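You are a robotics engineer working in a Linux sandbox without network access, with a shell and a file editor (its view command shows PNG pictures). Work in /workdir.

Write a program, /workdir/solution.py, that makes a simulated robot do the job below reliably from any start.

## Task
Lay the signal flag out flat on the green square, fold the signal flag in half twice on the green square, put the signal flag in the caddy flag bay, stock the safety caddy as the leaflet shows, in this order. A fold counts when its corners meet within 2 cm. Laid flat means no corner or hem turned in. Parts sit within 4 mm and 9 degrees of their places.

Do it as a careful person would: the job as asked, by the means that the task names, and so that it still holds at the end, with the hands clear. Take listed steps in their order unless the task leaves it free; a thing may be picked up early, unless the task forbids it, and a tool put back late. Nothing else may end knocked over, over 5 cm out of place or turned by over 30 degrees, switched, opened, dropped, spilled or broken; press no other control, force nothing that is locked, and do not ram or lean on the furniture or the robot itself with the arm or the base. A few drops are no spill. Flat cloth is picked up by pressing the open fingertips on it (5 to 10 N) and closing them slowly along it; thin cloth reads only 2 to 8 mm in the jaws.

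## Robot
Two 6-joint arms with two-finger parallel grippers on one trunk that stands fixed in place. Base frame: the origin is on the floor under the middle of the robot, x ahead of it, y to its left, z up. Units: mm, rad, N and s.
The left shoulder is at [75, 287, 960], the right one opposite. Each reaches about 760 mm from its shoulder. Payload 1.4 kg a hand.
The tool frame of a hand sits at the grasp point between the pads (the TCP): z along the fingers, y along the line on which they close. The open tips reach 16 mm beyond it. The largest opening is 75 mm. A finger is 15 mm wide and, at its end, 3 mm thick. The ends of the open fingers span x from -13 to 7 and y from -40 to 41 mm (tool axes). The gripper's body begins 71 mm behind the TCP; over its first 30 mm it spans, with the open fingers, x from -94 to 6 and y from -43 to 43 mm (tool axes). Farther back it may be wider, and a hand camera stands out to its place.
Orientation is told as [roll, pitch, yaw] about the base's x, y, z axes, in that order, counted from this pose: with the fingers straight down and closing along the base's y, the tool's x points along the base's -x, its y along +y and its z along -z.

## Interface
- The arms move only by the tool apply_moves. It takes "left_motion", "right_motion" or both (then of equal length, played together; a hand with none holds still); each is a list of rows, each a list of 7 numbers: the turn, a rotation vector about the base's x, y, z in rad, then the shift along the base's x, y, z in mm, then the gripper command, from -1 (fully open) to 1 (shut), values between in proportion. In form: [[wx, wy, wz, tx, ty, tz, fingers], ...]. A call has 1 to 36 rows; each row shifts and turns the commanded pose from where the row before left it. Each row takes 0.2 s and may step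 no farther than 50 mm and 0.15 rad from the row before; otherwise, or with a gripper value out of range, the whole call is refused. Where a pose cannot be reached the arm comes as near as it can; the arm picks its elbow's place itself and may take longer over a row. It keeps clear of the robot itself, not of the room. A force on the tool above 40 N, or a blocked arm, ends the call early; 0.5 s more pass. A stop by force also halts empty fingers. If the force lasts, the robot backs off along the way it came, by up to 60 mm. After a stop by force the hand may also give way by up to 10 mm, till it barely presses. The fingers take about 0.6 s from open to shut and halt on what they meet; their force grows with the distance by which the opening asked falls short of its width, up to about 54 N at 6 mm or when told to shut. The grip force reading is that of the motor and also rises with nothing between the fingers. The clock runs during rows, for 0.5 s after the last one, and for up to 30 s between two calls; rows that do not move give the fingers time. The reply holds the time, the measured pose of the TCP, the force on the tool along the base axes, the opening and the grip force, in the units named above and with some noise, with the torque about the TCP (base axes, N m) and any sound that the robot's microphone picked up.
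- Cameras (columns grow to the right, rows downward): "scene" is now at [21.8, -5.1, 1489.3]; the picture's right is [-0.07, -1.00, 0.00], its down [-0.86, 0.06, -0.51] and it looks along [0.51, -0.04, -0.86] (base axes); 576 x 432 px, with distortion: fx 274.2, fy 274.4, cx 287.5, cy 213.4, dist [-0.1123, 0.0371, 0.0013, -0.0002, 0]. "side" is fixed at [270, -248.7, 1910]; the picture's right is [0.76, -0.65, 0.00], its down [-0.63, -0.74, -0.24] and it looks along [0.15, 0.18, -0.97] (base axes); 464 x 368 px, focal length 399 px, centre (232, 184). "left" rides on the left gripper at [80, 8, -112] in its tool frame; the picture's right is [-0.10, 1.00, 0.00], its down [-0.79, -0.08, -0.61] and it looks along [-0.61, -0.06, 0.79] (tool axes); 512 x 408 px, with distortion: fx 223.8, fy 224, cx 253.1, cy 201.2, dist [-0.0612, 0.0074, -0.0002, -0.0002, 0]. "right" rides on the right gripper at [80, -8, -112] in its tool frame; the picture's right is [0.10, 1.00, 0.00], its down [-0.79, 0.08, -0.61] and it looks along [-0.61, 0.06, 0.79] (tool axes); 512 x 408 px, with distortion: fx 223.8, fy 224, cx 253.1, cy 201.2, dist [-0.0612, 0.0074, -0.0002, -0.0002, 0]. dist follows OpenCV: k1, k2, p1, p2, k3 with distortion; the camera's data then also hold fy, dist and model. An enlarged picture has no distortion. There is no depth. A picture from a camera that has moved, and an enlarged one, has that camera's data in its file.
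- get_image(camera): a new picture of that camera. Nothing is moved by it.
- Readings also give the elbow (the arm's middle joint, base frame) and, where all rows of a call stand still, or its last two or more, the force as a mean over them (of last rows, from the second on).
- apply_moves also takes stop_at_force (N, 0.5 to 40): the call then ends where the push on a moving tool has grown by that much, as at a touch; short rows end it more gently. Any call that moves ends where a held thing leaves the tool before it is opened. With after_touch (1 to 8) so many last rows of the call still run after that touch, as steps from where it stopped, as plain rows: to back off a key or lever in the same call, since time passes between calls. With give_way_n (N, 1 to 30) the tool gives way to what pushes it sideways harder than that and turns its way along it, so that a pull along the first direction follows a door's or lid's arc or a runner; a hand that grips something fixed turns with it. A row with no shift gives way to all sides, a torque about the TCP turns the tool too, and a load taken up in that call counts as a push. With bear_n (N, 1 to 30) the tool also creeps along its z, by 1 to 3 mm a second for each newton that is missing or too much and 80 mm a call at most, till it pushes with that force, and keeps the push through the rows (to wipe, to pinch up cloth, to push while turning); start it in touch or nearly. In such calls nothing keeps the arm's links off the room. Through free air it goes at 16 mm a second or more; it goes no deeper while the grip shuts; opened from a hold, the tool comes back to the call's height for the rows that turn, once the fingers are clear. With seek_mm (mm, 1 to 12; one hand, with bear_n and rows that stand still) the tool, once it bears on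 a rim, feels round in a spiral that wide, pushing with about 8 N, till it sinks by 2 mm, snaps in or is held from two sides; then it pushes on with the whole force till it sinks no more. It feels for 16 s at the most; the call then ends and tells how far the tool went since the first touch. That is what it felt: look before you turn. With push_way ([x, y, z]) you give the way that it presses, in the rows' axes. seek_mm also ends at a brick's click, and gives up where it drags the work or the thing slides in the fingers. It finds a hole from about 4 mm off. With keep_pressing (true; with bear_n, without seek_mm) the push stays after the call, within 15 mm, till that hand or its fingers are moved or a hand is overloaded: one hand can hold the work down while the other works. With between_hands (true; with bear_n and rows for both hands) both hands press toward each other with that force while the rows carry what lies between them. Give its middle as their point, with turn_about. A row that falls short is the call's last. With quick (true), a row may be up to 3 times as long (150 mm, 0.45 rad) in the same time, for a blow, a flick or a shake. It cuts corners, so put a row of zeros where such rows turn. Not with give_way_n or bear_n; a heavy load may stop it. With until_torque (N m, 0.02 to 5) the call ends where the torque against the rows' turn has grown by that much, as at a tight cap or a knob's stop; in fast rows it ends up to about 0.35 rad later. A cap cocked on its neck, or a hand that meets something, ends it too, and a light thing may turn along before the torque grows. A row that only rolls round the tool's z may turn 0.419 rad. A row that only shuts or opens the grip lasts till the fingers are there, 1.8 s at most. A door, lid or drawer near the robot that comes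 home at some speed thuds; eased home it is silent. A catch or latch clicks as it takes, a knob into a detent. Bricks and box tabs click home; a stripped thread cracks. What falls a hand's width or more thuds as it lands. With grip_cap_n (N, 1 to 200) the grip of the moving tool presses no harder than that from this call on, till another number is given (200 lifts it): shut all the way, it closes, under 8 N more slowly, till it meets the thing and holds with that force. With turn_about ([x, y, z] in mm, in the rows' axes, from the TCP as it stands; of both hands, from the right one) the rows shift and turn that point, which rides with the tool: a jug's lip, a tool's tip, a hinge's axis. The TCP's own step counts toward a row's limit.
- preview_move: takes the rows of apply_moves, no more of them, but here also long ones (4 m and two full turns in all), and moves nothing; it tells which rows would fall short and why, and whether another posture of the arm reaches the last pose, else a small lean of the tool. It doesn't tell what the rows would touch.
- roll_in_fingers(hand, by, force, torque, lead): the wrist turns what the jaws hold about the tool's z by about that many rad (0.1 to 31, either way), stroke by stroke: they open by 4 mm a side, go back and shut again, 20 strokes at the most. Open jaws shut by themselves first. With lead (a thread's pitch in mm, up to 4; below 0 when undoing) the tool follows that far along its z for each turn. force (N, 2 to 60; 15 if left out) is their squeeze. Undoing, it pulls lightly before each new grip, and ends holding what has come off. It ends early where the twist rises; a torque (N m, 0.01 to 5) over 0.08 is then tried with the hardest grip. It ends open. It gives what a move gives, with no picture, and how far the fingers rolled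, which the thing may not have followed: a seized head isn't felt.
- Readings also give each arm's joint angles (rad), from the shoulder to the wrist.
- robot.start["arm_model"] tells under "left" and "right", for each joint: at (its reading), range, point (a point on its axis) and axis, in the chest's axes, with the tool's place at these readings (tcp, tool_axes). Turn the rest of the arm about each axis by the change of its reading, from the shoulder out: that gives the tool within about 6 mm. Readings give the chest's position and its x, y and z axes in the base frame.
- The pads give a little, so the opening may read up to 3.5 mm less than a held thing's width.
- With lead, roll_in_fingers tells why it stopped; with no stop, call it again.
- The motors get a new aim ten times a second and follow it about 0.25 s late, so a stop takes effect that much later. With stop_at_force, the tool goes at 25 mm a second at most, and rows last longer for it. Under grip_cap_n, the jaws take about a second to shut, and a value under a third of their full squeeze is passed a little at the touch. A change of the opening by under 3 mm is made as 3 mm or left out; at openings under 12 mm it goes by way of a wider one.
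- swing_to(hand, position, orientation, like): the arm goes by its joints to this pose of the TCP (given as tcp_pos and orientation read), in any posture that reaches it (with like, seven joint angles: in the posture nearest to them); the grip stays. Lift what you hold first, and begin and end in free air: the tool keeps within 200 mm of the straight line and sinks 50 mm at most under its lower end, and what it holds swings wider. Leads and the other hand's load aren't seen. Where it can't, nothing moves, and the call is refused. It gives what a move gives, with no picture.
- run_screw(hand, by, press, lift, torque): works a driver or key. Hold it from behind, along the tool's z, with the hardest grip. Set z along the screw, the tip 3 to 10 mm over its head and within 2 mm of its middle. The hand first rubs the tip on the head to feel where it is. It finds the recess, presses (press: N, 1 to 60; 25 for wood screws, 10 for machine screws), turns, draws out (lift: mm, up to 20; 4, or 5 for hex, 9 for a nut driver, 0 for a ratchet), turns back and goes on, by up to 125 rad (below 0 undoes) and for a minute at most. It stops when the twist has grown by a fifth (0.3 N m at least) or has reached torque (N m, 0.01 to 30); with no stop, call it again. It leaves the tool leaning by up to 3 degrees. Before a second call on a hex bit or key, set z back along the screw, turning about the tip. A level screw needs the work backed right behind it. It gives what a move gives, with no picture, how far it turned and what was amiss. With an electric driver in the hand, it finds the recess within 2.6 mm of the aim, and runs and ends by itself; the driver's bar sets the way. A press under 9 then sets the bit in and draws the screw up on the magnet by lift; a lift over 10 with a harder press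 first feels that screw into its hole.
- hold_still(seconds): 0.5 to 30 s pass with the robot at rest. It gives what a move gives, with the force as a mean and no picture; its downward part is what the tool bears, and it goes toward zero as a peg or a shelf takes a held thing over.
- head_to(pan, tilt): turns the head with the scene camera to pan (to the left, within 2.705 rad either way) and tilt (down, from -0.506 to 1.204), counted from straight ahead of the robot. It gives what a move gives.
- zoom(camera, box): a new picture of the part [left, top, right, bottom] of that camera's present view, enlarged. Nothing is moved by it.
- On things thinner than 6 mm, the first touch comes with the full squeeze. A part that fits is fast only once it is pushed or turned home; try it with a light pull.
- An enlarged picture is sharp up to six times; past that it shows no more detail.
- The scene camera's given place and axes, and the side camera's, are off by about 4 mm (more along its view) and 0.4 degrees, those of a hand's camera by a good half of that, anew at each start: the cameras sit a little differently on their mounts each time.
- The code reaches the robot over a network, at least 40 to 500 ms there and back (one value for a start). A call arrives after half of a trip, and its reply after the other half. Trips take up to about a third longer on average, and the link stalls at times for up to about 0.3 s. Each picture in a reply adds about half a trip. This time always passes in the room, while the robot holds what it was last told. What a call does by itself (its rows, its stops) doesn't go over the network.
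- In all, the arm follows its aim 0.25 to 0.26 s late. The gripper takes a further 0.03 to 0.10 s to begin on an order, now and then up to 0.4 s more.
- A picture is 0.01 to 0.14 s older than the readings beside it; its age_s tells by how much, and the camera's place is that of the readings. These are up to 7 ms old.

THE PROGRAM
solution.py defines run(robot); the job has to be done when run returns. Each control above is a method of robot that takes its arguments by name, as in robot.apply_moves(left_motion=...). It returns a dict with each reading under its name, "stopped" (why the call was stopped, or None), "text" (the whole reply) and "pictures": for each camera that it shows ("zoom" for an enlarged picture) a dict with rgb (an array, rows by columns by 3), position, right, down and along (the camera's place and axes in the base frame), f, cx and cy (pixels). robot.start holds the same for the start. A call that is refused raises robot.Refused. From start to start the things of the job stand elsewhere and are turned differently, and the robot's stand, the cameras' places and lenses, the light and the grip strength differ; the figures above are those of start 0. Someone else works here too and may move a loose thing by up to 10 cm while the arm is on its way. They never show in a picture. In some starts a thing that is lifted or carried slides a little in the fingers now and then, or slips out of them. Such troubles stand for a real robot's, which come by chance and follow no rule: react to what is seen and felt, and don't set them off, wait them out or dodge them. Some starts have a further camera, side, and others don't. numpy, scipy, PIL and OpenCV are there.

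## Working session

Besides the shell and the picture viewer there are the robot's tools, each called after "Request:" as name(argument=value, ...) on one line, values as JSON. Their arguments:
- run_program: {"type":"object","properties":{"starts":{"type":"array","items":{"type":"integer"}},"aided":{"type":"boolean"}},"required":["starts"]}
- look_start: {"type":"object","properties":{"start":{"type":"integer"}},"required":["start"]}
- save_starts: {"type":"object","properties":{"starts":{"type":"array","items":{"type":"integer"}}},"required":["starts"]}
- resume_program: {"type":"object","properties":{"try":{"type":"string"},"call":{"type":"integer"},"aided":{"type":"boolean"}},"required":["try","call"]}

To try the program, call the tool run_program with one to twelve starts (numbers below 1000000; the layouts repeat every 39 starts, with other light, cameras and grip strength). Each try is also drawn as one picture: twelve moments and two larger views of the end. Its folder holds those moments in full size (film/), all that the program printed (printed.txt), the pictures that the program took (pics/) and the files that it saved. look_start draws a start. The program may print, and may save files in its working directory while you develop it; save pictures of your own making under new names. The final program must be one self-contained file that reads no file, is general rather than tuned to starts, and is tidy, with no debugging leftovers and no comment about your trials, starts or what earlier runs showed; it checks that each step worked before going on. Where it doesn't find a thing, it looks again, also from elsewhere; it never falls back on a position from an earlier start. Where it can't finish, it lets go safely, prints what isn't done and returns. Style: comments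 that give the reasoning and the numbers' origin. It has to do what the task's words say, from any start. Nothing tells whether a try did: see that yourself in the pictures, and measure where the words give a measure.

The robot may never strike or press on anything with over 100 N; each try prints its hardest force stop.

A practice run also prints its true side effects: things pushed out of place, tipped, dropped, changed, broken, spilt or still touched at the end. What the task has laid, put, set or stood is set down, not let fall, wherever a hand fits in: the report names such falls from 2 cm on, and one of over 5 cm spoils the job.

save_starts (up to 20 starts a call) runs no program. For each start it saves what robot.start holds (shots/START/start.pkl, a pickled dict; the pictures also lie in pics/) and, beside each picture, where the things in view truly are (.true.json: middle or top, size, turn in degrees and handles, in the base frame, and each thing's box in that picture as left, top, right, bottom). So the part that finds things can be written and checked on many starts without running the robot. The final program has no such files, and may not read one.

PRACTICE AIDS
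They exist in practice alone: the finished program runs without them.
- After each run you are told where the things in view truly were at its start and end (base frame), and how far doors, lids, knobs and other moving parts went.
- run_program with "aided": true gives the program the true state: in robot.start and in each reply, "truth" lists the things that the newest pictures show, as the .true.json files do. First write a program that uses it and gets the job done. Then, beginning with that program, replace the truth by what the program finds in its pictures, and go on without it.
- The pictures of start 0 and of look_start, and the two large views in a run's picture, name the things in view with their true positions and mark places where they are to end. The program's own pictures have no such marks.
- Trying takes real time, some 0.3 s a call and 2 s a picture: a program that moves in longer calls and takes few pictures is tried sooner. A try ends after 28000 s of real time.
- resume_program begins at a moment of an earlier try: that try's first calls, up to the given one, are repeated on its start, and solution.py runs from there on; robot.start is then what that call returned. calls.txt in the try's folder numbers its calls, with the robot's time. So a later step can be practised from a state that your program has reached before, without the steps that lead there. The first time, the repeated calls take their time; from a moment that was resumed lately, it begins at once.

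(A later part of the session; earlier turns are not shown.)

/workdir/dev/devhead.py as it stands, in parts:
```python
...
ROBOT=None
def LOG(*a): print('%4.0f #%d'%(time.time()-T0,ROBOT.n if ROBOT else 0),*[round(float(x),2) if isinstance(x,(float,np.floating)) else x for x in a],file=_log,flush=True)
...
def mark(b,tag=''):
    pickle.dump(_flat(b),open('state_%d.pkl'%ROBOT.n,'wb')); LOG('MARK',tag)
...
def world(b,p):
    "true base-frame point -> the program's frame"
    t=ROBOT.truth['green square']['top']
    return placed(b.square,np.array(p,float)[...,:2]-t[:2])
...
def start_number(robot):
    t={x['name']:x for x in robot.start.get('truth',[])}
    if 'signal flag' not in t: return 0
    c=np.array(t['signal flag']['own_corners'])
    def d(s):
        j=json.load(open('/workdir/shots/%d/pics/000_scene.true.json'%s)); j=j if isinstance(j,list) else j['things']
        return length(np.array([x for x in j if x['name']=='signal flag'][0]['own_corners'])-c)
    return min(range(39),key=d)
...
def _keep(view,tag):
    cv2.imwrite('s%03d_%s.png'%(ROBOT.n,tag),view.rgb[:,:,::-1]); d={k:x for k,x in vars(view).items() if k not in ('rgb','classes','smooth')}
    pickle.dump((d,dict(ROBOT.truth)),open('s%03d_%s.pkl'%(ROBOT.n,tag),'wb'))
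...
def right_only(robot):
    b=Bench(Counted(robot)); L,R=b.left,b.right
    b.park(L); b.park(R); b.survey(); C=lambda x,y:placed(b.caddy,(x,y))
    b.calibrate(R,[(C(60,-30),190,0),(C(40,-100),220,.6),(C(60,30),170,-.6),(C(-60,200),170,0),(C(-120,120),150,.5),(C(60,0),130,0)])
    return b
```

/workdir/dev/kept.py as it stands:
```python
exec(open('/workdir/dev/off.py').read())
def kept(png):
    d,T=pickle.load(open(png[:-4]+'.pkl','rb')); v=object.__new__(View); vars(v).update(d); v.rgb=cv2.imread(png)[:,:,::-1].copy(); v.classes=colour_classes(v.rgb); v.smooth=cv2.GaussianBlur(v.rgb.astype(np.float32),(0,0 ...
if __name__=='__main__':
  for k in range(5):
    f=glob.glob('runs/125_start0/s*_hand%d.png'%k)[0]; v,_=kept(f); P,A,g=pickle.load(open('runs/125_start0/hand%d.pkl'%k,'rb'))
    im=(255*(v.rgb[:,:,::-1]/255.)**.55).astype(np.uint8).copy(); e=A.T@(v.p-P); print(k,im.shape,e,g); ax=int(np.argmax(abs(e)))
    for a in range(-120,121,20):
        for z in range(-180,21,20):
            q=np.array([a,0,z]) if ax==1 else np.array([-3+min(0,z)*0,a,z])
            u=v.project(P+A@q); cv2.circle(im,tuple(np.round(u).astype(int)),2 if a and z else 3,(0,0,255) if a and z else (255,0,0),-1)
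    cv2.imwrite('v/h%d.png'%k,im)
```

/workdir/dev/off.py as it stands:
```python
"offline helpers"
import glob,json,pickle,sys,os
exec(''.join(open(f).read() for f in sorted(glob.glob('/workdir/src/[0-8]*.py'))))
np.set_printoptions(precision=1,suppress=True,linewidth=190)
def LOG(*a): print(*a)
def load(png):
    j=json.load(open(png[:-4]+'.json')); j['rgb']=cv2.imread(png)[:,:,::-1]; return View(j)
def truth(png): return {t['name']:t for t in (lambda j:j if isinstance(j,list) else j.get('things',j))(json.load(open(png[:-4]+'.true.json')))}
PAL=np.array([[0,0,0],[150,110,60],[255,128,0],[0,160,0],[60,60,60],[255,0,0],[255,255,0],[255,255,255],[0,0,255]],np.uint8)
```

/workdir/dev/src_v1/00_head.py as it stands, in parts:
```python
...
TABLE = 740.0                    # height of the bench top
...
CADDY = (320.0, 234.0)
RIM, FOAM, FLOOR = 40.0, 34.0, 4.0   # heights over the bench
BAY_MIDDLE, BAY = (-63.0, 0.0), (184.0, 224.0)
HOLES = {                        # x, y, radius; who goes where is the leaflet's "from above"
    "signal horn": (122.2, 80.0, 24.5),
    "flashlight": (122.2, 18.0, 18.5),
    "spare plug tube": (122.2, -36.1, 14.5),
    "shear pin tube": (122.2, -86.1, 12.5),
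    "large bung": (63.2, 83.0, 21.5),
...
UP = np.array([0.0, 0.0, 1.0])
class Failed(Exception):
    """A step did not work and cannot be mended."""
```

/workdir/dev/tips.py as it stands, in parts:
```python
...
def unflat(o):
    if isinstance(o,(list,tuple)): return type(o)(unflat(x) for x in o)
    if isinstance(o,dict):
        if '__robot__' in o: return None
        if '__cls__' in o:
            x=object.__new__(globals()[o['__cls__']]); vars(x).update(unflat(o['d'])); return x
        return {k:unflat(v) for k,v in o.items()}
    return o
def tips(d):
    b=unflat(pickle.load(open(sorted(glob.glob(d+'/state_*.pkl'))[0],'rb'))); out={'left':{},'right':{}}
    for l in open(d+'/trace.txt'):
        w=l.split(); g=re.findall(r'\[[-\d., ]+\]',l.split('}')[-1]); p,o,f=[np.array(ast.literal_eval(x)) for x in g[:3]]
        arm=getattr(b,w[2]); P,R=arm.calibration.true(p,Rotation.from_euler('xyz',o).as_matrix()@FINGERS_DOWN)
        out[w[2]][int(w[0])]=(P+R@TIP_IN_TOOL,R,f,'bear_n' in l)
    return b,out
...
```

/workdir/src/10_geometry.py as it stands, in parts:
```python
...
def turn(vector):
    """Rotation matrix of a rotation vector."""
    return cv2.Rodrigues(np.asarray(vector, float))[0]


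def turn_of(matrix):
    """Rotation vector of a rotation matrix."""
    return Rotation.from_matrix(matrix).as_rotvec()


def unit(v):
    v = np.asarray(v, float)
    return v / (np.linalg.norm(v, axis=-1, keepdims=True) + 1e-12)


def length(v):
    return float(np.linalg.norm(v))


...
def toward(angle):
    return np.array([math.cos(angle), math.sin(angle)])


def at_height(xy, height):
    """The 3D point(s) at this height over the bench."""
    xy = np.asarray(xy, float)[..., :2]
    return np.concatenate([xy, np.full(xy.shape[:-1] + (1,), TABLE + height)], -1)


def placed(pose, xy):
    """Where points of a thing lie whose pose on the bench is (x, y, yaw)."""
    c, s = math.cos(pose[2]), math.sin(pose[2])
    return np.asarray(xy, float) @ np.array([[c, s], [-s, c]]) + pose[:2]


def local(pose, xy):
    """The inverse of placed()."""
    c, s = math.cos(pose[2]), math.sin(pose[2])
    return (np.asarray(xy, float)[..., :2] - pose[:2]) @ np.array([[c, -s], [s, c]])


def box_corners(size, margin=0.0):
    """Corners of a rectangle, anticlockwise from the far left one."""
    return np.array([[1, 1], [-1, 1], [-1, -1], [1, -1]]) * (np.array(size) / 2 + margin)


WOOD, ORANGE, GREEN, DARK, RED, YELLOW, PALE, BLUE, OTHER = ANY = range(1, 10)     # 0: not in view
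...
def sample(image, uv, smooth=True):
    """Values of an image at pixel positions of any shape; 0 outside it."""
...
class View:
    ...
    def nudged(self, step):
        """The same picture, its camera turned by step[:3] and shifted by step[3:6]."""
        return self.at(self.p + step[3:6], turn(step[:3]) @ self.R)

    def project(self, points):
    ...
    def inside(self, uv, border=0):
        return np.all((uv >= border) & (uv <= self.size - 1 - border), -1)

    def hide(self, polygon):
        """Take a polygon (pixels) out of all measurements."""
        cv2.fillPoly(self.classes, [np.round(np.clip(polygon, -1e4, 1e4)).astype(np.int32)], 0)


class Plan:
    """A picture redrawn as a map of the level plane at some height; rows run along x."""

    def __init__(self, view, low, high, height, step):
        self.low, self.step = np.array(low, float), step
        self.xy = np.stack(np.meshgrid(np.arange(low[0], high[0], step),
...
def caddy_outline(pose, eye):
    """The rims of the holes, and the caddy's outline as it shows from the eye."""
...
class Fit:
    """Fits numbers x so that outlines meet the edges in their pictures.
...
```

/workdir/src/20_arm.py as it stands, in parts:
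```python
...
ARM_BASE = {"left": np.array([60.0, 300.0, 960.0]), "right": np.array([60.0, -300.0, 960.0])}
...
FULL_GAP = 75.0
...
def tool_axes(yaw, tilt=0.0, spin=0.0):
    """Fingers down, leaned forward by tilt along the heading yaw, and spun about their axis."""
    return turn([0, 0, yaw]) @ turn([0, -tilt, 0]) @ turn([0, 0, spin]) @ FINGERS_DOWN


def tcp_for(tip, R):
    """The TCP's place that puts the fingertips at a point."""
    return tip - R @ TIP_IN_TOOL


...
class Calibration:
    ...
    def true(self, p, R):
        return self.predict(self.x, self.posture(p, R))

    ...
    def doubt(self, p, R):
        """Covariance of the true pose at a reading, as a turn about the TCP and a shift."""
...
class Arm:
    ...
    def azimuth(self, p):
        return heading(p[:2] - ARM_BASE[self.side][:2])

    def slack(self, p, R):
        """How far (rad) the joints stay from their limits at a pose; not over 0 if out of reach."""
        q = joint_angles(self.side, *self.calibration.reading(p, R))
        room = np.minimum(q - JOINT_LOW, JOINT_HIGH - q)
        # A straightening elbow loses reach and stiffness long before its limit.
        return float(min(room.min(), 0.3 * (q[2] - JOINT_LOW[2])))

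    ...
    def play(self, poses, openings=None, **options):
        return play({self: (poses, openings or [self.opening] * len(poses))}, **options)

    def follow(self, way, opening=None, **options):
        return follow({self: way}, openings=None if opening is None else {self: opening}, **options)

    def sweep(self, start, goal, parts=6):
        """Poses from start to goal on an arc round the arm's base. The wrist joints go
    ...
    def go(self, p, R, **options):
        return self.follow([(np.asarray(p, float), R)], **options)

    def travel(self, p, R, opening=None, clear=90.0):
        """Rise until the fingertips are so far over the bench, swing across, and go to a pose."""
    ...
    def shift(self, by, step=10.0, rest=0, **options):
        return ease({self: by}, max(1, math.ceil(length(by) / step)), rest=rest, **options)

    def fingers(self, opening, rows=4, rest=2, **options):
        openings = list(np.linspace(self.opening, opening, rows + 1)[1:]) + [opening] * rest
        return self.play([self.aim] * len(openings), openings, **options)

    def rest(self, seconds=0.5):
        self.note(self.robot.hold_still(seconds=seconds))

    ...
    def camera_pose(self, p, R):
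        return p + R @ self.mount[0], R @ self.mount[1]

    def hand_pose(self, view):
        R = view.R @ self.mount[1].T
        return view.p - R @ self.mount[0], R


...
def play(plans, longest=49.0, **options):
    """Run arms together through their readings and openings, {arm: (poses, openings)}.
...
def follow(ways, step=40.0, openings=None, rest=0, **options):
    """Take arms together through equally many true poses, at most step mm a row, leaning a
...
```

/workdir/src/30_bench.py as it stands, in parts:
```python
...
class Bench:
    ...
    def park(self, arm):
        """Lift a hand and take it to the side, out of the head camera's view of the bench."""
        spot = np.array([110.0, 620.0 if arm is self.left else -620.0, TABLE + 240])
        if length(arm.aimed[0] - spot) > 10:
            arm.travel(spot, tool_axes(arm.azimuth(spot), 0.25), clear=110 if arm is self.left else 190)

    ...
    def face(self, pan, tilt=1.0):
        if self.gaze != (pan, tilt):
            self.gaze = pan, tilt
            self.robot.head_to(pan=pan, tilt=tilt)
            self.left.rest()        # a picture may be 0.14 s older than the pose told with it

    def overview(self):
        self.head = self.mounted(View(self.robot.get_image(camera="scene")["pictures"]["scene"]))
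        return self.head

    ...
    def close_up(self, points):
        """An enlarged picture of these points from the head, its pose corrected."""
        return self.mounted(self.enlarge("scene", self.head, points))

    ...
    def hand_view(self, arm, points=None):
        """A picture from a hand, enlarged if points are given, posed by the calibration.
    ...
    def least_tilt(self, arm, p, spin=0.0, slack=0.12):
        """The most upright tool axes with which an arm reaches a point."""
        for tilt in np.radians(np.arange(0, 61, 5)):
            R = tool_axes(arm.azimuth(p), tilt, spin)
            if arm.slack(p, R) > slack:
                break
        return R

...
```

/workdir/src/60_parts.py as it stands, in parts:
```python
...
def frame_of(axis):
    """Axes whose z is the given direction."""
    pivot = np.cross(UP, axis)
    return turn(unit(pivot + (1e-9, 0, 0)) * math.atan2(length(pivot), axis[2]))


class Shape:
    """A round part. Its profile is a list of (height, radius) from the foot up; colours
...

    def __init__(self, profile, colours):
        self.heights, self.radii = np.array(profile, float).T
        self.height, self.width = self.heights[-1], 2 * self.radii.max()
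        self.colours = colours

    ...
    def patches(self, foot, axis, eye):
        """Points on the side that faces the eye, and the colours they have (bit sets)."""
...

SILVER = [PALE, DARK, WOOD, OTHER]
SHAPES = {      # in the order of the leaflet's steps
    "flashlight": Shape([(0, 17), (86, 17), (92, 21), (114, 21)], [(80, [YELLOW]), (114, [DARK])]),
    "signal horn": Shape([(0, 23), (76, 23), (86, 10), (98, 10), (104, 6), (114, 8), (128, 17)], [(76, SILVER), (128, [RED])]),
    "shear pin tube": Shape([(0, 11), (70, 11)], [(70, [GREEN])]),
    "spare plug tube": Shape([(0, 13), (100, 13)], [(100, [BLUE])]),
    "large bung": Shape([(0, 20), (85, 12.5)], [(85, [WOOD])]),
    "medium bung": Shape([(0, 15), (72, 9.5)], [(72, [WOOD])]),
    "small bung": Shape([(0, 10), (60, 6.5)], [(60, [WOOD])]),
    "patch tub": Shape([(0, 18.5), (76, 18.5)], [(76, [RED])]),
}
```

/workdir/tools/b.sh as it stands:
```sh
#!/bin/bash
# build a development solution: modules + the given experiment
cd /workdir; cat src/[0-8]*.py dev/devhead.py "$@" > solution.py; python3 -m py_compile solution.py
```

```bash
cd /workdir; awk '$1>=32 && $1<=41' runs/126_start3/trace.txt | cut -c1-200; echo;  awk '$1>=32 && $1<=41' runs/126_start2/trace.txt | cut -c1-170; python3 - <<'EOF'
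import json,numpy as np,glob
P=[];D=[];L=[]
for s in range(39):
    T={}
    for f in glob.glob('shots/%d/pics/*.true.json'%s):
        j=json.load(open(f)); j=j if isinstance(j,list) else j['things']; T.update({t['name']:t for t in j})
    c=np.array(T['green square']['top'][:2])+(15,-350); q=[(np.array(t['centre'][:2]),t['size'][1]/2) for t in T.values() if 'foot_top_z' in t and t['size'][0]<60 and t['centre'][1]<c[1]]
    P+=[np.r_[p-c,p,np.linalg.norm(p-(60,-300))] for p,r in q]; D.append(min(np.linalg.norm(a-b)-r-u for i,(a,r) in enumerate(q) for b,u in q[:i]))
    if 'caddy leaflet' in T: t=T['caddy leaflet']; L.append(np.r_[t['centre'][:2]-c,t['yaw'],t['size'],t['tilt']])
np.set_printoptions(suppress=True)
P=np.array(P); print(len(P)); print(np.percentile(P,[0,2,10,50,90,98,100],axis=0).round()); print(np.sort(np.round(D))); print(np.percentile(L,[0,50,100],axis=0),len(L)); print(P[P[:,0]>170].round())
EOF
```

```text
32 54.2 right 14 {} [482.5, -413.0, 896.3] [0.051, -0.458, -0.272] [-0.9, 0.9, 0.0] [-0.02, 0.03, 0.03] 68.0 0.0 None []
33 56.0 right 5 {} [480.6, -413.2, 802.3] [0.051, -0.449, -0.272] [-0.1, -0.9, 1.0] [0.01, 0.04, 0.0] 68.0 0.1 None []
34 57.4 right 3 {} [491.3, -414.0, 798.4] [0.052, -0.48, -0.267] [-3.5, 0.9, 4.6] [-0.01, 0.0, 0.03] 68.0 0.0 None []
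35 58.7 right 3 {} [493.4, -413.5, 798.1] [0.052, -0.492, -0.269] [-2.7, -0.7, 10.8] [0.0, -0.06, 0.01] 68.0 0.6 None []
36 60.1 right 3 {} [489.8, -413.1, 796.4] [0.052, -0.492, -0.271] [-4.6, 0.5, 12.9] [-0.02, -0.13, 0.03] 68.1 0.2 None []
39 64.3 right 2 {'grip_cap_n': 25} [494.4, -410.1, 797.8] [0.087, -0.506, -0.291] [-1.1, 1.0, 11.3] [0.14, -0.08, 0.03] 47.7 20.9 None []
40 67.9 right 14 {} [511.9, -106.3, 853.7] [0.068, -0.421, 0.377] [-0.4, -0.5, -1.0] [0.0, 0.11, 0.03] 46.0 25.0 None []
41 69.3 right 3 {} [527.2, -100.5, 846.1] [0.063, -0.477, 0.377] [-2.6, -0.7, -0.8] [0.0, 0.02, -0.01] 46.0 25.1 None []

32 48.9 right 8 {} [247.6, -451.6, 896.1] [-0.002, -0.466, -0.684] [1.5, -0.7, 1.5] [0.04, 0.02, 0.0] 67.9 0.0 None []
33 50.6 right 5 {} [243.1, -451.0, 807.8] [-0.002, -0.461, -0.689] [-0.2, 0.1, 0.6] [0.03, 0.02, -0.03] 67.9 0.1 None ["right hand out of reach, approached as far as the 
34 51.5 right 3 {} [245.9, -453.4, 808.6] [-0.002, -0.477, -0.689] [-0.1, 0.6, 0.6] [0.02, 0.06, -0.01] 67.9 0.0 None ["right hand out of reach, approached as far as the 
35 52.4 right 3 {} [245.9, -453.4, 808.5] [-0.002, -0.477, -0.689] [-0.5, 0.3, 1.1] [0.06, 0.05, 0.0] 67.9 0.0 None ["right hand out of reach, approached as far as the ar
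36 53.2 right 3 {} [245.5, -453.7, 808.4] [-0.002, -0.475, -0.693] [1.6, 0.6, 1.3] [-0.02, 0.05, -0.03] 67.9 0.1 None ["right hand out of reach, approached as far as the 
39 57.0 right 2 {'grip_cap_n': 25} [246.2, -453.8, 808.3] [-0.003, -0.482, -0.689] [0.8, -0.6, 3.8] [0.12, 0.07, 0.05] 45.6 21.8 None []
40 60.7 right 15 {} [511.9, -209.3, 863.7] [0.008, -0.454, 0.202] [0.1, -0.1, 0.3] [0.01, 0.05, 0.01] 45.6 21.8 None []
41 61.9 right 3 {} [525.6, -206.3, 855.7] [0.009, -0.503, 0.202] [-1.1, -0.8, 0.2] [0.02, 0.07, -0.01] 45.6 21.2 None []
312
[[-205. -445.  196. -721.  160.]
 [-189. -421.  234. -647.  201.]
 [-150. -366.  284. -559.  261.]
 [  -2. -247.  442. -432.  419.]
 [ 159. -172.  605. -314.  584.]
 [ 250. -157.  690. -260.  649.]
 [ 310. -139.  760. -243.  700.]]
[23. 23. 24. 25. 25. 26. 26. 27. 27. 28. 28. 29. 30. 30. 30. 31. 32. 32.
 33. 33. 34. 34. 35. 35. 35. 36. 36. 36. 36. 38. 39. 41. 41. 43. 44. 46.
 48. 52. 55.]Traceback (most recent call last):
  File "<stdin>", line 11, in <module>
    return _quantile_unchecked(
        a, q, axis, out, overwrite_input, method, keepdims, weights)
    return _ureduce(a,
                    func=_quantile_ureduce_func,
    ...<5 lines>...
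                    overwrite_input=overwrite_input,
                    method=method)
    r = func(a, **kwargs)
    result = _quantile(arr,
                       quantiles=q,
    ...<2 lines>...
                       out=out,
                       weights=wgt)
    slices_having_nans = np.isnan(arr[-1, ...])
                                  ~~~^^^^^^^^^
IndexError: index -1 is out of bounds for axis 0 with size 0
```

```bash
cd /workdir; python3 - <<'EOF'
p='/workdir/src/60_parts.py'; s=open(p).read()
a=s.index('SILVER =')
s=s[:a]+'''SILVER = [PALE, DARK, WOOD, OTHER]
SHAPES = {      # in the order of the leaflet's steps
    "flashlight": Shape([(0, 15.5), (2, 17.2), (87, 17.2), (91, 21), (114, 21)], [(80, [YELLOW]), (114, [DARK])], (78, 96)),
    "signal horn": Shape([(0, 20), (3, 23), (74, 23), (85, 11.5), (95, 11.5), (98, 6), (110, 8), (128, 19.5)],
                         [(74, SILVER), (128, [RED])], (60, 68)),
    "shear pin tube": Shape([(0, 9.7), (1.5, 11.2), (70, 11.2)], [(70, [GREEN])], (42, 58)),
    "spare plug tube": Shape([(0, 11.7), (1.5, 13.2), (100, 13.2)], [(100, [BLUE])], (50, 88)),
    "large bung": Shape([(0, 18.7), (1.5, 20.2), (16, 20.2), (85, 12.5)], [(85, [WOOD])], (48, 72)),
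    "medium bung": Shape([(0, 13.7), (1.5, 15.2), (16, 15.2), (72, 9.5)], [(72, [WOOD])], (44, 62)),
    "small bung": Shape([(0, 8.7), (1.5, 10.2), (16, 10.2), (60, 6.5)], [(60, [WOOD])], (42, 52)),
    "patch tub": Shape([(0, 16.7), (2, 18.7), (76, 18.7)], [(76, [RED])], (44, 64)),
}


class Search:
    """Rates how well a picture bears out a part at many places at once."""

    def __init__(self, view, near, step):
        """Places are tried so many mm apart, round about a point."""
        self.view, self.step = view, step
        # The bench's grain is soft, so its slope is alike at both scales and cancels.
        image = view.rgb.astype(np.float32)
        slopes = [[ndimage.gaussian_filter(image, (scale, scale, 0), order=order) for order in ((0, 1, 0), (1, 0, 0))]
                  for scale in (1.0, 3.0)]
        width = 1 + 2 * round(0.5 * step * view.f[0] / length(near - view.p))
        layers = []
        for x, y in map(toward, np.arange(12) * math.pi / 12):
            across, along, soft = (np.linalg.norm(a * dx + b * dy, axis=2) for (dx, dy), a, b in
                                   ((slopes[0], x, y), (slopes[0], -y, x), (slopes[1], x, y)))
            sharp = np.maximum(across - np.maximum(along, 0.8 * soft) - 0.4, 0)
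            layers.append(cv2.GaussianBlur(cv2.dilate(sharp / (sharp + 1.5), np.ones((width, width))), (0, 0), 0.7))
        self.edges = np.array(layers) * (view.classes > 0)

    def rate(self, shape, foot, axis, shifts):
        """Scores from 0 to 1 for the part at a pose shifted by each of these (30 mm at most)."""
        view, outline = self.view, shape.outline(foot, axis, self.view.p, spacing=5.0)
        run = view.project(outline.points + outline.along) - view.project(outline.points)
        layer = np.round(np.arctan2(run[:, 0], -run[:, 1]) * 12 / math.pi).astype(int) % 12
        u, v = np.moveaxis(np.clip(np.round(view.project(outline.points + shifts[:, None])), 0, view.size - 1).astype(int), -1, 0)
        edges = self.edges[layer, v, u] * ((u > 0) & (v > 0) & (u < view.size[0] - 1) & (v < view.size[1] - 1))
        points, bits = shape.patches(foot, axis, view.p)
        seen = sample(view.classes, view.project(points + shifts[:, None]), smooth=False).astype(int)
        return edges.mean(1) * (0.2 + 0.8 * ((1 << seen) & bits > 0).mean(1))

    def best(self, shape, poses, shifts):
        """The best score, and its pose, among all these poses shifted in all these ways."""
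        found = []
        for foot, axis in poses:
            scores = self.rate(shape, foot, axis, shifts)
            found.append((scores.max(), foot + shifts[scores.argmax()], axis))
        return sorted(found, key=lambda entry: -entry[0])

    def level_shifts(self, reach=30):
        ticks = np.arange(-reach, reach + 0.1, self.step)
        return np.array([(x, y, 0) for x in ticks for y in ticks])
'''
s=s.replace("def __init__(self, profile, colours):","def __init__(self, profile, colours, grips):").replace("self.colours = colours","self.colours, self.grips = colours, grips")
open(p,'w').write(s)
EOF
cat > dev/det.py <<'EOF'
exec(open('/workdir/dev/kept.py').read().split("if __name__")[0])
exec(open('/workdir/dev/tips.py').read().split("if __name__")[0])
import time
for d in sorted(glob.glob('runs/%s_start*'%sys.argv[1])):
    fs=sorted(glob.glob(d+'/s*_parts.png'))
    if not fs: continue
    b=unflat(pickle.load(open(sorted(glob.glob(d+'/state_*.pkl'))[0],'rb'))); t0=time.time(); F={n:[] for n in SHAPES}
    for f in fs[:4]:
        v,T=kept(f); se=Search(v,at_height(placed(b.caddy,(0,-280)),0),2.)
        cells=[at_height(placed(b.caddy,(x,y)),0) for x in range(-210,331,60) for y in range(-450,-149,60)]; cells=[(c,UP) for c in cells if v.inside(v.project(c),-10)]
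        for n,S in SHAPES.items(): F[n]+=se.best(S,cells,se.level_shifts())
    row=[]
    for n in SHAPES:
        if n not in T: continue
        t=placed(b.square,np.array(T[n]['centre'][:2])-T['green square']['top'][:2]); near=[e for e in F[n] if length(e[1][:2]-t)<12]; far=[e for e in F[n] if length(e[1][:2]-t)>=12]
        g=max(near,key=lambda e:e[0]) if near else (0,np.zeros(3)); row.append('%s %.2f/%.2f(%.0f,%.0f)'%(n[:4],g[0],max(e[0] for e in far),*(g[1][:2]-t)))
    print(d[5:],'f%d'%v.f[0],' '.join(row),'%.0fs'%(time.time()-t0))
EOF
python3 dev/det.py '12[56]'
```

```text
125_start0 f647 flas 0.81/0.52(2,2) sign 0.85/0.57(1,2) shea 0.91/0.63(1,1) spar 0.67/0.56(1,0) larg 0.83/0.61(-3,4) medi 0.77/0.70(-1,4) smal 0.65/0.66(8,-3) patc 0.78/0.64(0,0) 4s
125_start1 f600 flas 0.82/0.16(1,-3) sign 0.86/0.52(3,-2) shea 0.92/0.29(2,-0) spar 0.93/0.57(3,-2) larg 0.84/0.58(-1,1) medi 0.82/0.64(-3,1) smal 0.83/0.61(-2,1) patc 0.90/0.54(2,-0) 4s
125_start2 f660 flas 0.82/0.30(3,-2) sign 0.81/0.45(2,-1) shea 0.88/0.69(2,-2) spar 0.86/0.34(2,-2) larg 0.76/0.61(-1,1) medi 0.82/0.63(-2,1) smal 0.87/0.63(-1,1) patc 0.89/0.63(2,-0) 4s
125_start3 f622 flas 0.85/0.48(0,-3) sign 0.86/0.57(-1,-3) shea 0.93/0.22(-2,-1) spar 0.92/0.75(0,-2) larg 0.75/0.61(-5,-1) medi 0.85/0.65(-4,-0) smal 0.86/0.69(-3,-1) patc 0.90/0.47(-1,-3) 4s
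126_start2 f1141 flas 0.80/0.26(-1,-0) sign 0.82/0.34(-0,-1) shea 0.86/0.64(0,-0) spar 0.88/0.32(2,-2) larg 0.75/0.57(-1,1) medi 0.81/0.56(-0,-1) smal 0.82/0.61(-1,1) patc 0.86/0.53(-0,-0) 7s
126_start3 f1082 flas 0.79/0.40(-2,-1) sign 0.81/0.48(-3,-1) shea 0.92/0.17(-2,-1) spar 0.90/0.66(-2,-2) larg 0.74/0.52(-5,1) medi 0.76/0.56(-4,-0) smal 0.81/0.56(-3,-1) patc 0.89/0.39(-3,-3) 7s
```

```bash
cd /workdir; cat > src/70_stock.py <<'EOF'
# ---------------------------------------------------------------------------
# Stocking the caddy
# ---------------------------------------------------------------------------
GRIP_IN_TOOL = np.array([-3.0, 0.0, 6.0])     # a held part's axis passes here, 10 mm inside the tips
FOUND = 0.66             # a part in full view scores 0.74 to 0.93, a bung of another size under 0.65


def finger_points(opening, side):
    """Points on a finger (tool axes): a three-cornered plate that thickens toward its root."""
    points = []
    for z in np.arange(17, -70, -7):
        front = np.interp(-z, [-17, 3, 23, 43, 54, 57], [-9, -21, -39, -56, -75, -94])
        thick = np.interp(-z, [-17, 3, 23, 43, 58], [3, 6, 11, 17, 25])
        points += [(x, side * (opening / 2 + y), z) for y in (0, thick)
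                   for x in np.linspace(front, 6, math.ceil((6 - front) / 9) + 1)]
    return np.array(points)


def hand_points(opening):
    """Points on the right hand: fingers, the underside of its body, wrist and camera."""
    def block(xs, ys, zs):
        return np.stack(np.meshgrid(xs, ys, zs), -1).reshape(-1, 3)

    return np.vstack([finger_points(opening, -1), finger_points(opening, 1),
                      block(np.linspace(-94, 6, 11), np.linspace(-45, 45, 9), [-62]),
                      block([-94, -44, 6], [-45, 0, 45], [-95, -140]),
                      block([64, 80, 96], [-22, -8, 6], [-128, -112, -96]),
                      block([20, 35, 50], [-8], [-107])])


class Grasp:
    """How a part is taken and put down: the hand's axes at both ends, the height of the grip
    over the part's foot, and the opening on the way in."""

    def __init__(self, taking, putting, height, opening):
        self.taking, self.putting, self.height, self.opening = taking, putting, height, opening


class Stock:
    """Puts the parts into their holes with the right hand."""

    def __init__(self, bench):
        self.bench, self.arm = bench, bench.right
        self.poses = {}          # where each part was last seen
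        self.seated = []

    def hole(self, name, height):
        return at_height(placed(self.bench.caddy, HOLES[name][:2]), height)

    # ----- looking ----------------------------------------------------------
    def views(self):
        """Pictures of the bench to the caddy's right, in growing numbers: first from the head,
        then from the hand, which sees behind the tall parts."""
        bench, arm = self.bench, self.arm
        bench.park(arm)
        bench.face(-0.7, 0.95)
        bench.overview()
        tiles = [placed(bench.caddy, box_corners((310, 340)) + (x, -295)) for x in (-95, 185)]
        yield [bench.close_up([at_height(tile, 0), at_height(tile, 70)]) for tile in tiles]
        for x, y in ((60, -300), (-60, -420), (150, -220)):
            p = at_height(placed(bench.caddy, (x, y)), 290)
            arm.travel(p, bench.least_tilt(arm, p), opening=FULL_GAP, clear=170)
            arm.rest()
            yield [self.picture()]

    def picture(self, points=None):
        """A picture from the hand, with the fingers and the gripper's body masked."""
        view = self.bench.hand_view(self.arm, points)[0]
        p, R = self.arm.hand_pose(view)
        body = np.array([(x, y, -62) for x in (-94, 6) for y in (-70, 70)])
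        for part in (finger_points(self.arm.gap, -1), finger_points(self.arm.gap, 1), body):
            view.hide_hull(p + part @ R.T, 2.5)
        return view

    def survey(self, needed):
        """Find the parts that are not yet seated. The needed one must be among them."""
        names = [name for name in SHAPES if name not in self.seated]
        cells = [at_height(placed(self.bench.caddy, (x, y)), 0) for x in range(-270, 400, 60) for y in range(-570, -140, 60)]
        sightings = []
        for views in self.views():
            for view in views:
                DEV_keep(view, "parts")
                search = Search(view, at_height(placed(self.bench.caddy, (0, -280)), 0), 2.0)
                poses = [(cell, UP) for cell in cells if view.inside(view.project(cell), -10)]
                sightings += [(score, name, foot, axis) for name in names
                              for score, foot, axis in search.best(SHAPES[name], poses, search.level_shifts())]
            self.poses = {name: self.poses[name] for name in self.seated}
            for score, name, foot, axis in sorted(sightings, key=lambda entry: -entry[0]):
                if score > FOUND and name not in self.poses and all(
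                        length(foot - other) > 25 for other, _ in self.poses.values()):
                    self.poses[name] = foot, axis
                    LOG("found", name, score, foot, DEV_error(self.bench, name, foot, axis))
            if len(self.poses) == len(SHAPES):
                return
        if needed not in self.poses:
            raise Failed(f"the {needed} was not found")

    @staticmethod
    def refine(view, shape, pose, spread, axes=np.eye(3)):
        """Fit a part's pose to a picture. spread bounds its turn and shift along some axes."""
        foot, axis = pose
        outline = shape.outline(foot, axis, view.p, spacing=2.0)
        middle = foot + axis * shape.height / 2

        def moved(x, points):
            return middle + (points - middle) @ turn(axes @ x[:3]).T + axes @ x[3:]

        def scene(x):
            shifted = copy.copy(outline)
            shifted.points = moved(x, outline.points)
            return [(view, shifted)]

        fit = Fit(scene, np.zeros(6), spread, reaches=(9, 6, 4, 3, 2))
        LOG("refine", fit.agreeing, len(fit.found), np.degrees(fit.x[:3]), fit.x[3:], fit.doubt[3:])
        return moved(fit.x, foot), turn(axes @ fit.x[:3]) @ axis

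    def box_round(self, name, margin):
        foot, axis = self.poses[name]
        reach = SHAPES[name].width / 2 + margin
        return [end + (x, y, 0) for end in (foot, foot + axis * SHAPES[name].height) for x, y in box_corners((0, 0), reach)]

    def confirm(self, name):
        """Look from the hand for a part near where it should be, and note just where it is."""
        shape, (foot, axis) = SHAPES[name], self.poses[name]
        view = self.picture(self.box_round(name, 22))
        DEV_keep(view, "p_" + name)
        search = Search(view, foot, 1.5)
        score, *pose = search.best(shape, [(foot, axis)], search.level_shifts(21))[0]
        if score > 0.55:
            self.poses[name] = self.refine(view, shape, pose, [0.002] * 3 + [3, 3, 1.5])
        LOG("confirm", name, score, self.poses[name][0] - foot, DEV_error(self.bench, name, *self.poses[name]))
        return score > 0.55

    # ----- planning ---------------------------------------------------------
    def posts(self, poses):
        """Parts as upright posts (x, y, radius, height) that contain them."""
        posts = []
        for name, (foot, axis) in poses.items():
            shape = SHAPES[name]
            heights = np.unique(np.r_[shape.heights, np.linspace(0, shape.height, 8)])
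            if axis[2] > 0.95:      # what stands below something wider needs no post of its own
                radii = shape.radius(heights)
                heights = heights[radii > np.r_[np.maximum.accumulate(radii[::-1])[-2::-1], 0]]
            for height, radius in zip(heights, shape.radius(heights)):
                x, y, z = foot + axis * height
                posts.append((x, y, radius, z - TABLE + radius * length(axis[:2])))
        return posts

    def clearance(self, points, poses):
        """How far each set of points stays from bench, caddy, robot and these parts; below 0
        inside one. All are taken to reach down to the bench, so the way straight up is free too."""
        xy, height = points[..., :2], points[..., 2] - TABLE

        def distance(beside, top):
            above = height - top
            return (np.hypot(np.maximum(beside, 0), np.maximum(above, 0)) + np.minimum(np.maximum(beside, above), 0)).min(-1)

        def beside_box(own, size, middle=(0, 0)):
            return (np.abs(own - middle) - np.array(size) / 2).max(-1)

        own = local(self.bench.caddy, xy)
        beside_caddy = beside_box(own, CADDY)
        gaps = [height.min(-1), distance(beside_caddy, FOAM - 2), distance(np.abs(beside_caddy + 2.5) - 2.5, RIM),
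                distance(beside_box(own, BAY, BAY_MIDDLE) - 5, RIM + 4),
                # The arm stops about 10 mm short of the robot's deck and of its own base.
                distance(beside_box(xy, (312, 900)), 110) - 9,
                distance(np.linalg.norm(xy - ARM_BASE["right"][:2], axis=-1) - 70, 320) - 9]
        return np.min(gaps + [distance(np.hypot(xy[..., 0] - x, xy[..., 1] - y) - radius, top)
                              for x, y, radius, top in self.posts(poses)], axis=0)

    def merits(self, grip, choices, opening, poses, slacks):
        """Rates tool axes for holding a point: room up to 7 mm, and joints well off their limits."""
        points = grip + (hand_points(opening) - GRIP_IN_TOOL) @ choices.transpose(0, 2, 1)
        room = self.clearance(points, poses)
        return np.minimum(room, 7) + 2 * np.minimum(room - 3, 0) + 25 * np.minimum(slacks - 0.17, 0) - 100 * (slacks < 0.09)

    def plan(self, name):
        """The hand keeps its tilt and may turn about the upright, so the part stays upright."""
        arm, shape = self.arm, SHAPES[name]
        foot, seat = self.poses[name][0], self.hole(name, FLOOR + 2)
        others = {other: pose for other, pose in self.poses.items() if other != name}
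        turns, best = np.radians(np.arange(-110, 111, 10)), (-np.inf, None)
        for tilt in np.radians([-10, 0, 10, 20, 27, 34, 41, 48, 54]):
            choices = [np.array([tool_axes(arm.azimuth(end) + yaw, tilt) for yaw in turns]) for end in (foot, seat)]
            slacks = [np.array([min(arm.slack(end + height * UP - R @ GRIP_IN_TOOL, R) for height in (shape.grips[0], shape.grips[1] + rise))
                                for R in axes]) for end, axes, rise in zip((foot, seat), choices, (10, 55))]
            if min(map(max, slacks)) < 0.06:
                continue
            for height in np.linspace(*shape.grips, 4):
                width = 2 * shape.radius(np.arange(height - 12, shape.height)).max()
                putting = self.merits(seat + height * UP, choices[1], width + 7, others, slacks[1]) - 0.5 * np.abs(turns)
                for opening in (width + 18, width + 11):
                    taking = self.merits(foot + height * UP, choices[0], opening, self.poses, slacks[0]) - 0.5 * np.abs(turns)
                    # A deep grip holds best; an upright hand is stiffest and sees the hole best.
                    merit = taking.max() + putting.max() - 0.05 * (height - shape.grips[0]) - 2 * abs(tilt - 0.15)
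                    if merit > best[0]:
                        best = merit, Grasp(choices[0][taking.argmax()], choices[1][putting.argmax()], height, opening)
                        note = np.degrees([tilt, turns[taking.argmax()], turns[putting.argmax()]]), height, opening, taking.max(), putting.max()
        if best[0] < -20:
            raise Failed(f"the hand finds no room to take the {name}")
        LOG("plan", name, *note)
        return best[1]

    # ----- handling ---------------------------------------------------------
    def skyline(self, poses):
        return max([RIM + 10] + [top for *_, top in self.posts(poses)])

    def hover(self, xy, R, opening=None):
        """Go over all parts to where the hand's camera sees a spot on the bench."""
        arm, clear = self.arm, self.skyline(self.poses) + 18
        p = tcp_for(at_height(xy, clear), R)
        p[2] += max(0, TABLE + clear - (p + hand_points(FULL_GAP) @ R.T)[:, 2].min())
        # The view begins 5 degrees behind the fingers' direction, so a tilted hand stands back.
        ahead, eye = unit(np.cross(R[:, 1], UP)), arm.camera_pose(p, R)[0]
        tilt = math.atan2(R[:2, 2] @ ahead[:2], -R[2, 2])
        p -= ahead * max(0, math.tan(tilt + 0.1) * (eye[2] - TABLE) - (xy[:2] - eye[:2]) @ ahead[:2])
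        arm.travel(p, R, opening, clear=clear + 12)
        arm.rest()

    def take(self, name):
        """Pick a part up. Gives its grasp, or None if the part was not where it was last seen."""
        arm, shape = self.arm, SHAPES[name]
        grasp = self.plan(name)
        self.hover(self.poses[name][0], grasp.taking, grasp.opening)
        if not self.confirm(name):
            return None
        grasp = self.plan(name)
        foot, R = self.poses[name][0], grasp.taking
        grip = foot + grasp.height * UP
        over = foot + (shape.height + 22) * UP
        arm.travel(over - R @ GRIP_IN_TOOL, R, grasp.opening, clear=self.skyline(self.poses) + 18)
        for goal in (over - 5 * UP, over - 10 * UP, grip + 5 * UP, grip):
            p, axes = arm.pose
            if arm.shift(goal - p - axes @ GRIP_IN_TOOL, step=5, rest=1, stop_at_force=9):
                self.withdraw()
                return None
        p, axes = arm.pose
        LOG("at grip", p + axes @ GRIP_IN_TOOL - grip, np.degrees(turn_of(axes @ R.T)))
        arm.fingers(0, rows=5, rest=1)
        p, axes = arm.pose
        LOG("gripped", arm.gap, arm.force, p + axes @ GRIP_IN_TOOL - grip)
        # The fingers have centred the part between them.
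        grasp.held = axes.T @ (foot - p) * (1, 0, 1), axes.T @ UP
        grasp.gap = arm.gap
        if arm.gap < 2 * shape.radius(grasp.height) - 4:
            arm.fingers(grasp.opening)
            self.withdraw()
            return None
        del self.poses[name]
        return grasp

    def withdraw(self):
        p, R = self.arm.aimed
        self.arm.go(np.r_[p[:2], max(p[2], TABLE + self.skyline(self.poses) + 35)], R, step=18)

    def held_pose(self, grasp):
        p, R = self.arm.pose
        return p + R @ grasp.held[0], R @ grasp.held[1]

    def carry(self, name, grasp, goal):
        """Take the held part's foot to a point, no higher than the way asks for."""
        arm, shape = self.arm, SHAPES[name]
        foot, axis = grasp.held
        across = np.array([frame_of(axis) @ (*toward(angle), 0) for angle in np.arange(8) * math.pi / 4])
        # The part is taken to hang 12 mm lower, as it may slide in the fingers.
        body = np.vstack([hand_points(arm.gap), foot - 12 * axis + across * shape.width / 2])
        start, end = arm.aimed, (goal - grasp.putting @ foot, grasp.putting)
        for rise in np.arange(45, 190, 10):
            a, b = ((np.r_[p[:2], max(p[2], TABLE + rise - (R @ foot)[2])], R) for p, R in (start, end))
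            way = [a, *arm.sweep(a, b, 16)]
            if self.clearance(np.array([p + body @ R.T for p, R in way[1:-1]]), self.poses).min() > 10:
                break
        LOG("carry at", rise)
        return not (arm.go(*a, step=15) or arm.follow([*way[4::4], end], step=30, rest=2))

    def measure(self, name, grasp, touching=False):
        """Find hole and held part in one picture, so that errors of the arm and of the camera's
        mount fall out. Gives the hole's middle, or None if either is not made out."""
        arm, shape = self.arm, SHAPES[name]
        (foot, axis), hole = self.held_pose(grasp), self.hole(name, FOAM)
        view = self.picture([end + (x, y, 0) for end in (hole, foot + axis * shape.height)
                             for x, y in box_corners((0, 0), shape.width / 2 + 14)])
        DEV_keep(view, "over_" + name, (foot, axis))
        p, R = arm.hand_pose(view)
        # It may have slid along the pads or swung about the grip.
        side, grip = R[:, 1], p + R @ GRIP_IN_TOOL
        ahead = np.cross(side, axis)
        swings = [turn(side * angle) for angle in np.radians(np.arange(-15, 16, 5))]
        shifts = np.array([a * ahead + b * side + c * axis for a in np.arange(-6, 6.1, 1.5)
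                           for b in np.arange(-4.5, 4.6, 1.5) for c in np.arange(-33, 9.1, 1.5)])
        search = Search(view, foot, 1.5)
        still = search.best(shape, [(foot, axis)], shifts[np.abs(shifts @ axis) < 2])[0]
        slid = search.best(shape, [(grip + swing @ (foot - grip), swing @ axis) for swing in swings], shifts)[0]
        score, *pose = still if still[0] > slid[0] - 0.04 else slid
        LOG("held", still[0], slid[0], pose[0] - foot, np.degrees(np.cross(axis, pose[1])))
        if score < 0.3:
            return None
        spread = [0.015, 0.02 if score == still[0] else 0.06, 0.001, 3, 3, 3]
        if touching:
            ray = unit(pose[0] - view.p)
            pose[0], spread[5] = pose[0] + ray * (hole[2] - pose[0][2]) / ray[2], 0.3
        foot, axis = self.refine(view, shape, pose, spread, np.c_[ahead, side, axis])
        grasp.held = R.T @ (foot - p), R.T @ axis
        for other, pose in {**self.poses, name: (foot, axis)}.items():
            view.hide_hull(SHAPES[other].outline(*pose, view.p).points, 1.0)
        own = np.array(HOLES[name][:2])

        def caddy_at(x):
            yaw = self.bench.caddy[2] + x[2]
            return np.r_[hole[:2] + x[:2] - placed(np.array([0, 0, yaw]), own), yaw]

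        fit = Fit(lambda x: [(view.nudged([0, 0, 0, 0, 0, -x[3]]), caddy_outline(caddy_at(x), view.p))],
                  np.zeros(4), [4, 4, 0.015, 0.3 if touching else 1.0], reaches=(18, 12, 8, 5, 3, 2))
        LOG("hole", fit.agreeing, fit.found.sum(), fit.x, fit.doubt, "foot", foot - hole - fit.x[[0, 1, 3]], np.degrees(axis[:2]), DEV_over(self.bench, name))
        return hole + fit.x[[0, 1, 3]] if fit.agreeing > max(8, 0.5 * fit.found.sum()) else None

    def insert(self, name, grasp):
        """Lower the held part into its hole. Gives whether it went in."""
        arm = self.arm
        hole = self.measure(name, grasp)
        for _ in range(5):
            if hole is None or arm.gap < 5:
                return False
            # Stand the part upright, 24 mm over the hole.
            (p, R), (foot, axis) = arm.pose, self.held_pose(grasp)
            lean = turn(np.cross(axis, UP))
            arm.play([(arm.aim[0] + hole + 24 * UP - foot + (lean - np.eye(3)) @ (p - foot), lean @ arm.aim[1])] * 2)
            # The joints' friction keeps the same sign while the hand sinks steadily, so what it
            # leaves of each correction is small by the last stage.
            for height in (17, 11, 7, 4, 3.5, 3, 2.5):
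                off = hole + height * UP - self.held_pose(grasp)[0]
                if height < 4 and length(off[:2]) < 0.9:
                    break
                arm.shift(off, step=3, rest=1)
            LOG("aligned", height, self.held_pose(grasp)[0] - hole, np.degrees(self.held_pose(grasp)[1][:2]), arm.force)
            for _ in range(2):
                why = arm.shift((hole[2] - FOAM + FLOOR + 1.5 - self.held_pose(grasp)[0][2]) * UP, step=2.5, rest=1, stop_at_force=5)
                depth = hole[2] - self.held_pose(grasp)[0][2]
                LOG("sunk", depth, self.held_pose(grasp)[0] - hole, arm.force, bool(why))
                if depth > 25 or depth < 4:
                    break
            if depth > 14:
                return True
            hole = self.measure(name, grasp, touching=depth < 4)
            arm.shift((max(depth, 0) + 12) * UP, step=4)
        return False

    def let_go(self, name, grasp):
        self.poses[name] = self.hole(name, FLOOR), UP
        self.arm.fingers(grasp.gap + 8, rows=3, rest=1)
        self.withdraw()

    def stock(self, name):
        for _ in range(5):
            if name not in self.poses:
                self.survey(name)
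            grasp = self.take(name)
            if grasp and self.carry(name, grasp, self.hole(name, FOAM + 32)) and self.insert(name, grasp):
                self.let_go(name, grasp)
                self.seated.append(name)
                LOG("SEATED", name)
                return
            if grasp and self.arm.gap > 5:
                raise Failed(f"the {name} would not go in")
            LOG("LOST", name)
            self.poses.pop(name, None)
        raise Failed(f"the {name} could not be put in")
EOF
python3 - <<'EOF'
p='/workdir/src/10_geometry.py'; s=open(p).read()
s=s.replace('''.astype(np.int32)], 0)

''','''.astype(np.int32)], 0)

    def hide_hull(self, points, margin):
        """Hide what lies behind a body that spans these points, and some mm round it."""
        offsets = margin * np.array([self.R[:, :2] @ toward(k * math.pi / 3) for k in range(6)])
        self.hide(cv2.convexHull(self.project(points[:, None] + offsets).reshape(-1, 2).astype(np.float32))[:, 0])

''',1)
open(p,'w').write(s)
p='/workdir/src/50_cloth.py'; s=open(p).read()
open(p,'w').write(s)
EOF
cat >> dev/devhead.py <<'EOF'
def DEV_keep(view,tag,extra=None):
    tag=tag.replace(' ','_'); _keep(view,tag)
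    if extra is not None: pickle.dump(extra,open('x%03d_%s.pkl'%(ROBOT.n,tag),'wb'))
def _foot(b,name):
    t=ROBOT.truth.get(name)
    return None if not t else np.r_[world(b,t['centre']),t['foot_top_z'][0]]
def DEV_error(b,name,foot,axis):
    if name not in ROBOT.truth: return ''
    t=ROBOT.truth[name]; m=foot+axis*SHAPES[name].height/2; return 'err %s tilt %d'%(np.round(m-np.r_[world(b,t['centre']),t['centre'][2]],1),t['tilt'])
def DEV_over(b,name):
    if name not in ROBOT.truth: return ''
    t,c=ROBOT.truth[name],ROBOT.truth['safety caddy']; h=placed(np.r_[c['centre'][:2],math.radians(c['yaw']+90)],HOLES[name][:2])
    return 'true %s z %d tilt %d'%(np.round(t['centre'][:2]-h,1),t['foot_top_z'][0]-774,t['tilt'])
def stock_all(b):
    s=Stock(b)
    try:
        for name in SHAPES: s.stock(name); mark(s,name)
    except Failed as e: LOG('FAILED',e)
    return s
EOF
cat > dev/e127.py <<'EOF'
def run(robot):
    n=start_number(robot); b=right_only(robot); R=b.right; LOG('start',n); mark(b,'ready')
    if n==1:
        s=Stock(b); s.survey('flashlight')
        for name,(foot,_) in s.poses.items():
            best=None
            for yaw in np.radians(np.arange(-60,61,10)):
                A=tool_axes(R.azimuth(foot)+yaw,.9); p=foot+UP*max(50,SHAPES[name].height*.55)-A[:,2]*[1,1,0]*45
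                c=s.clearance((p+hand_points(75)@A.T)[None],s.poses)[0]
                if R.slack(p,A)>.05 and (best is None or c>best[0]): best=c,p,A
            if best and best[0]>8:
                R.travel(best[1],best[2],75,clear=170); R.rest(); DEV_keep(b.hand_view(R,s.box_round(name,5))[0],'side_'+name,(foot,UP))
    stock_all(b); b.park(R); b.overview()
EOF
tools/b.sh dev/e127.py
```

```text
(no output)
```

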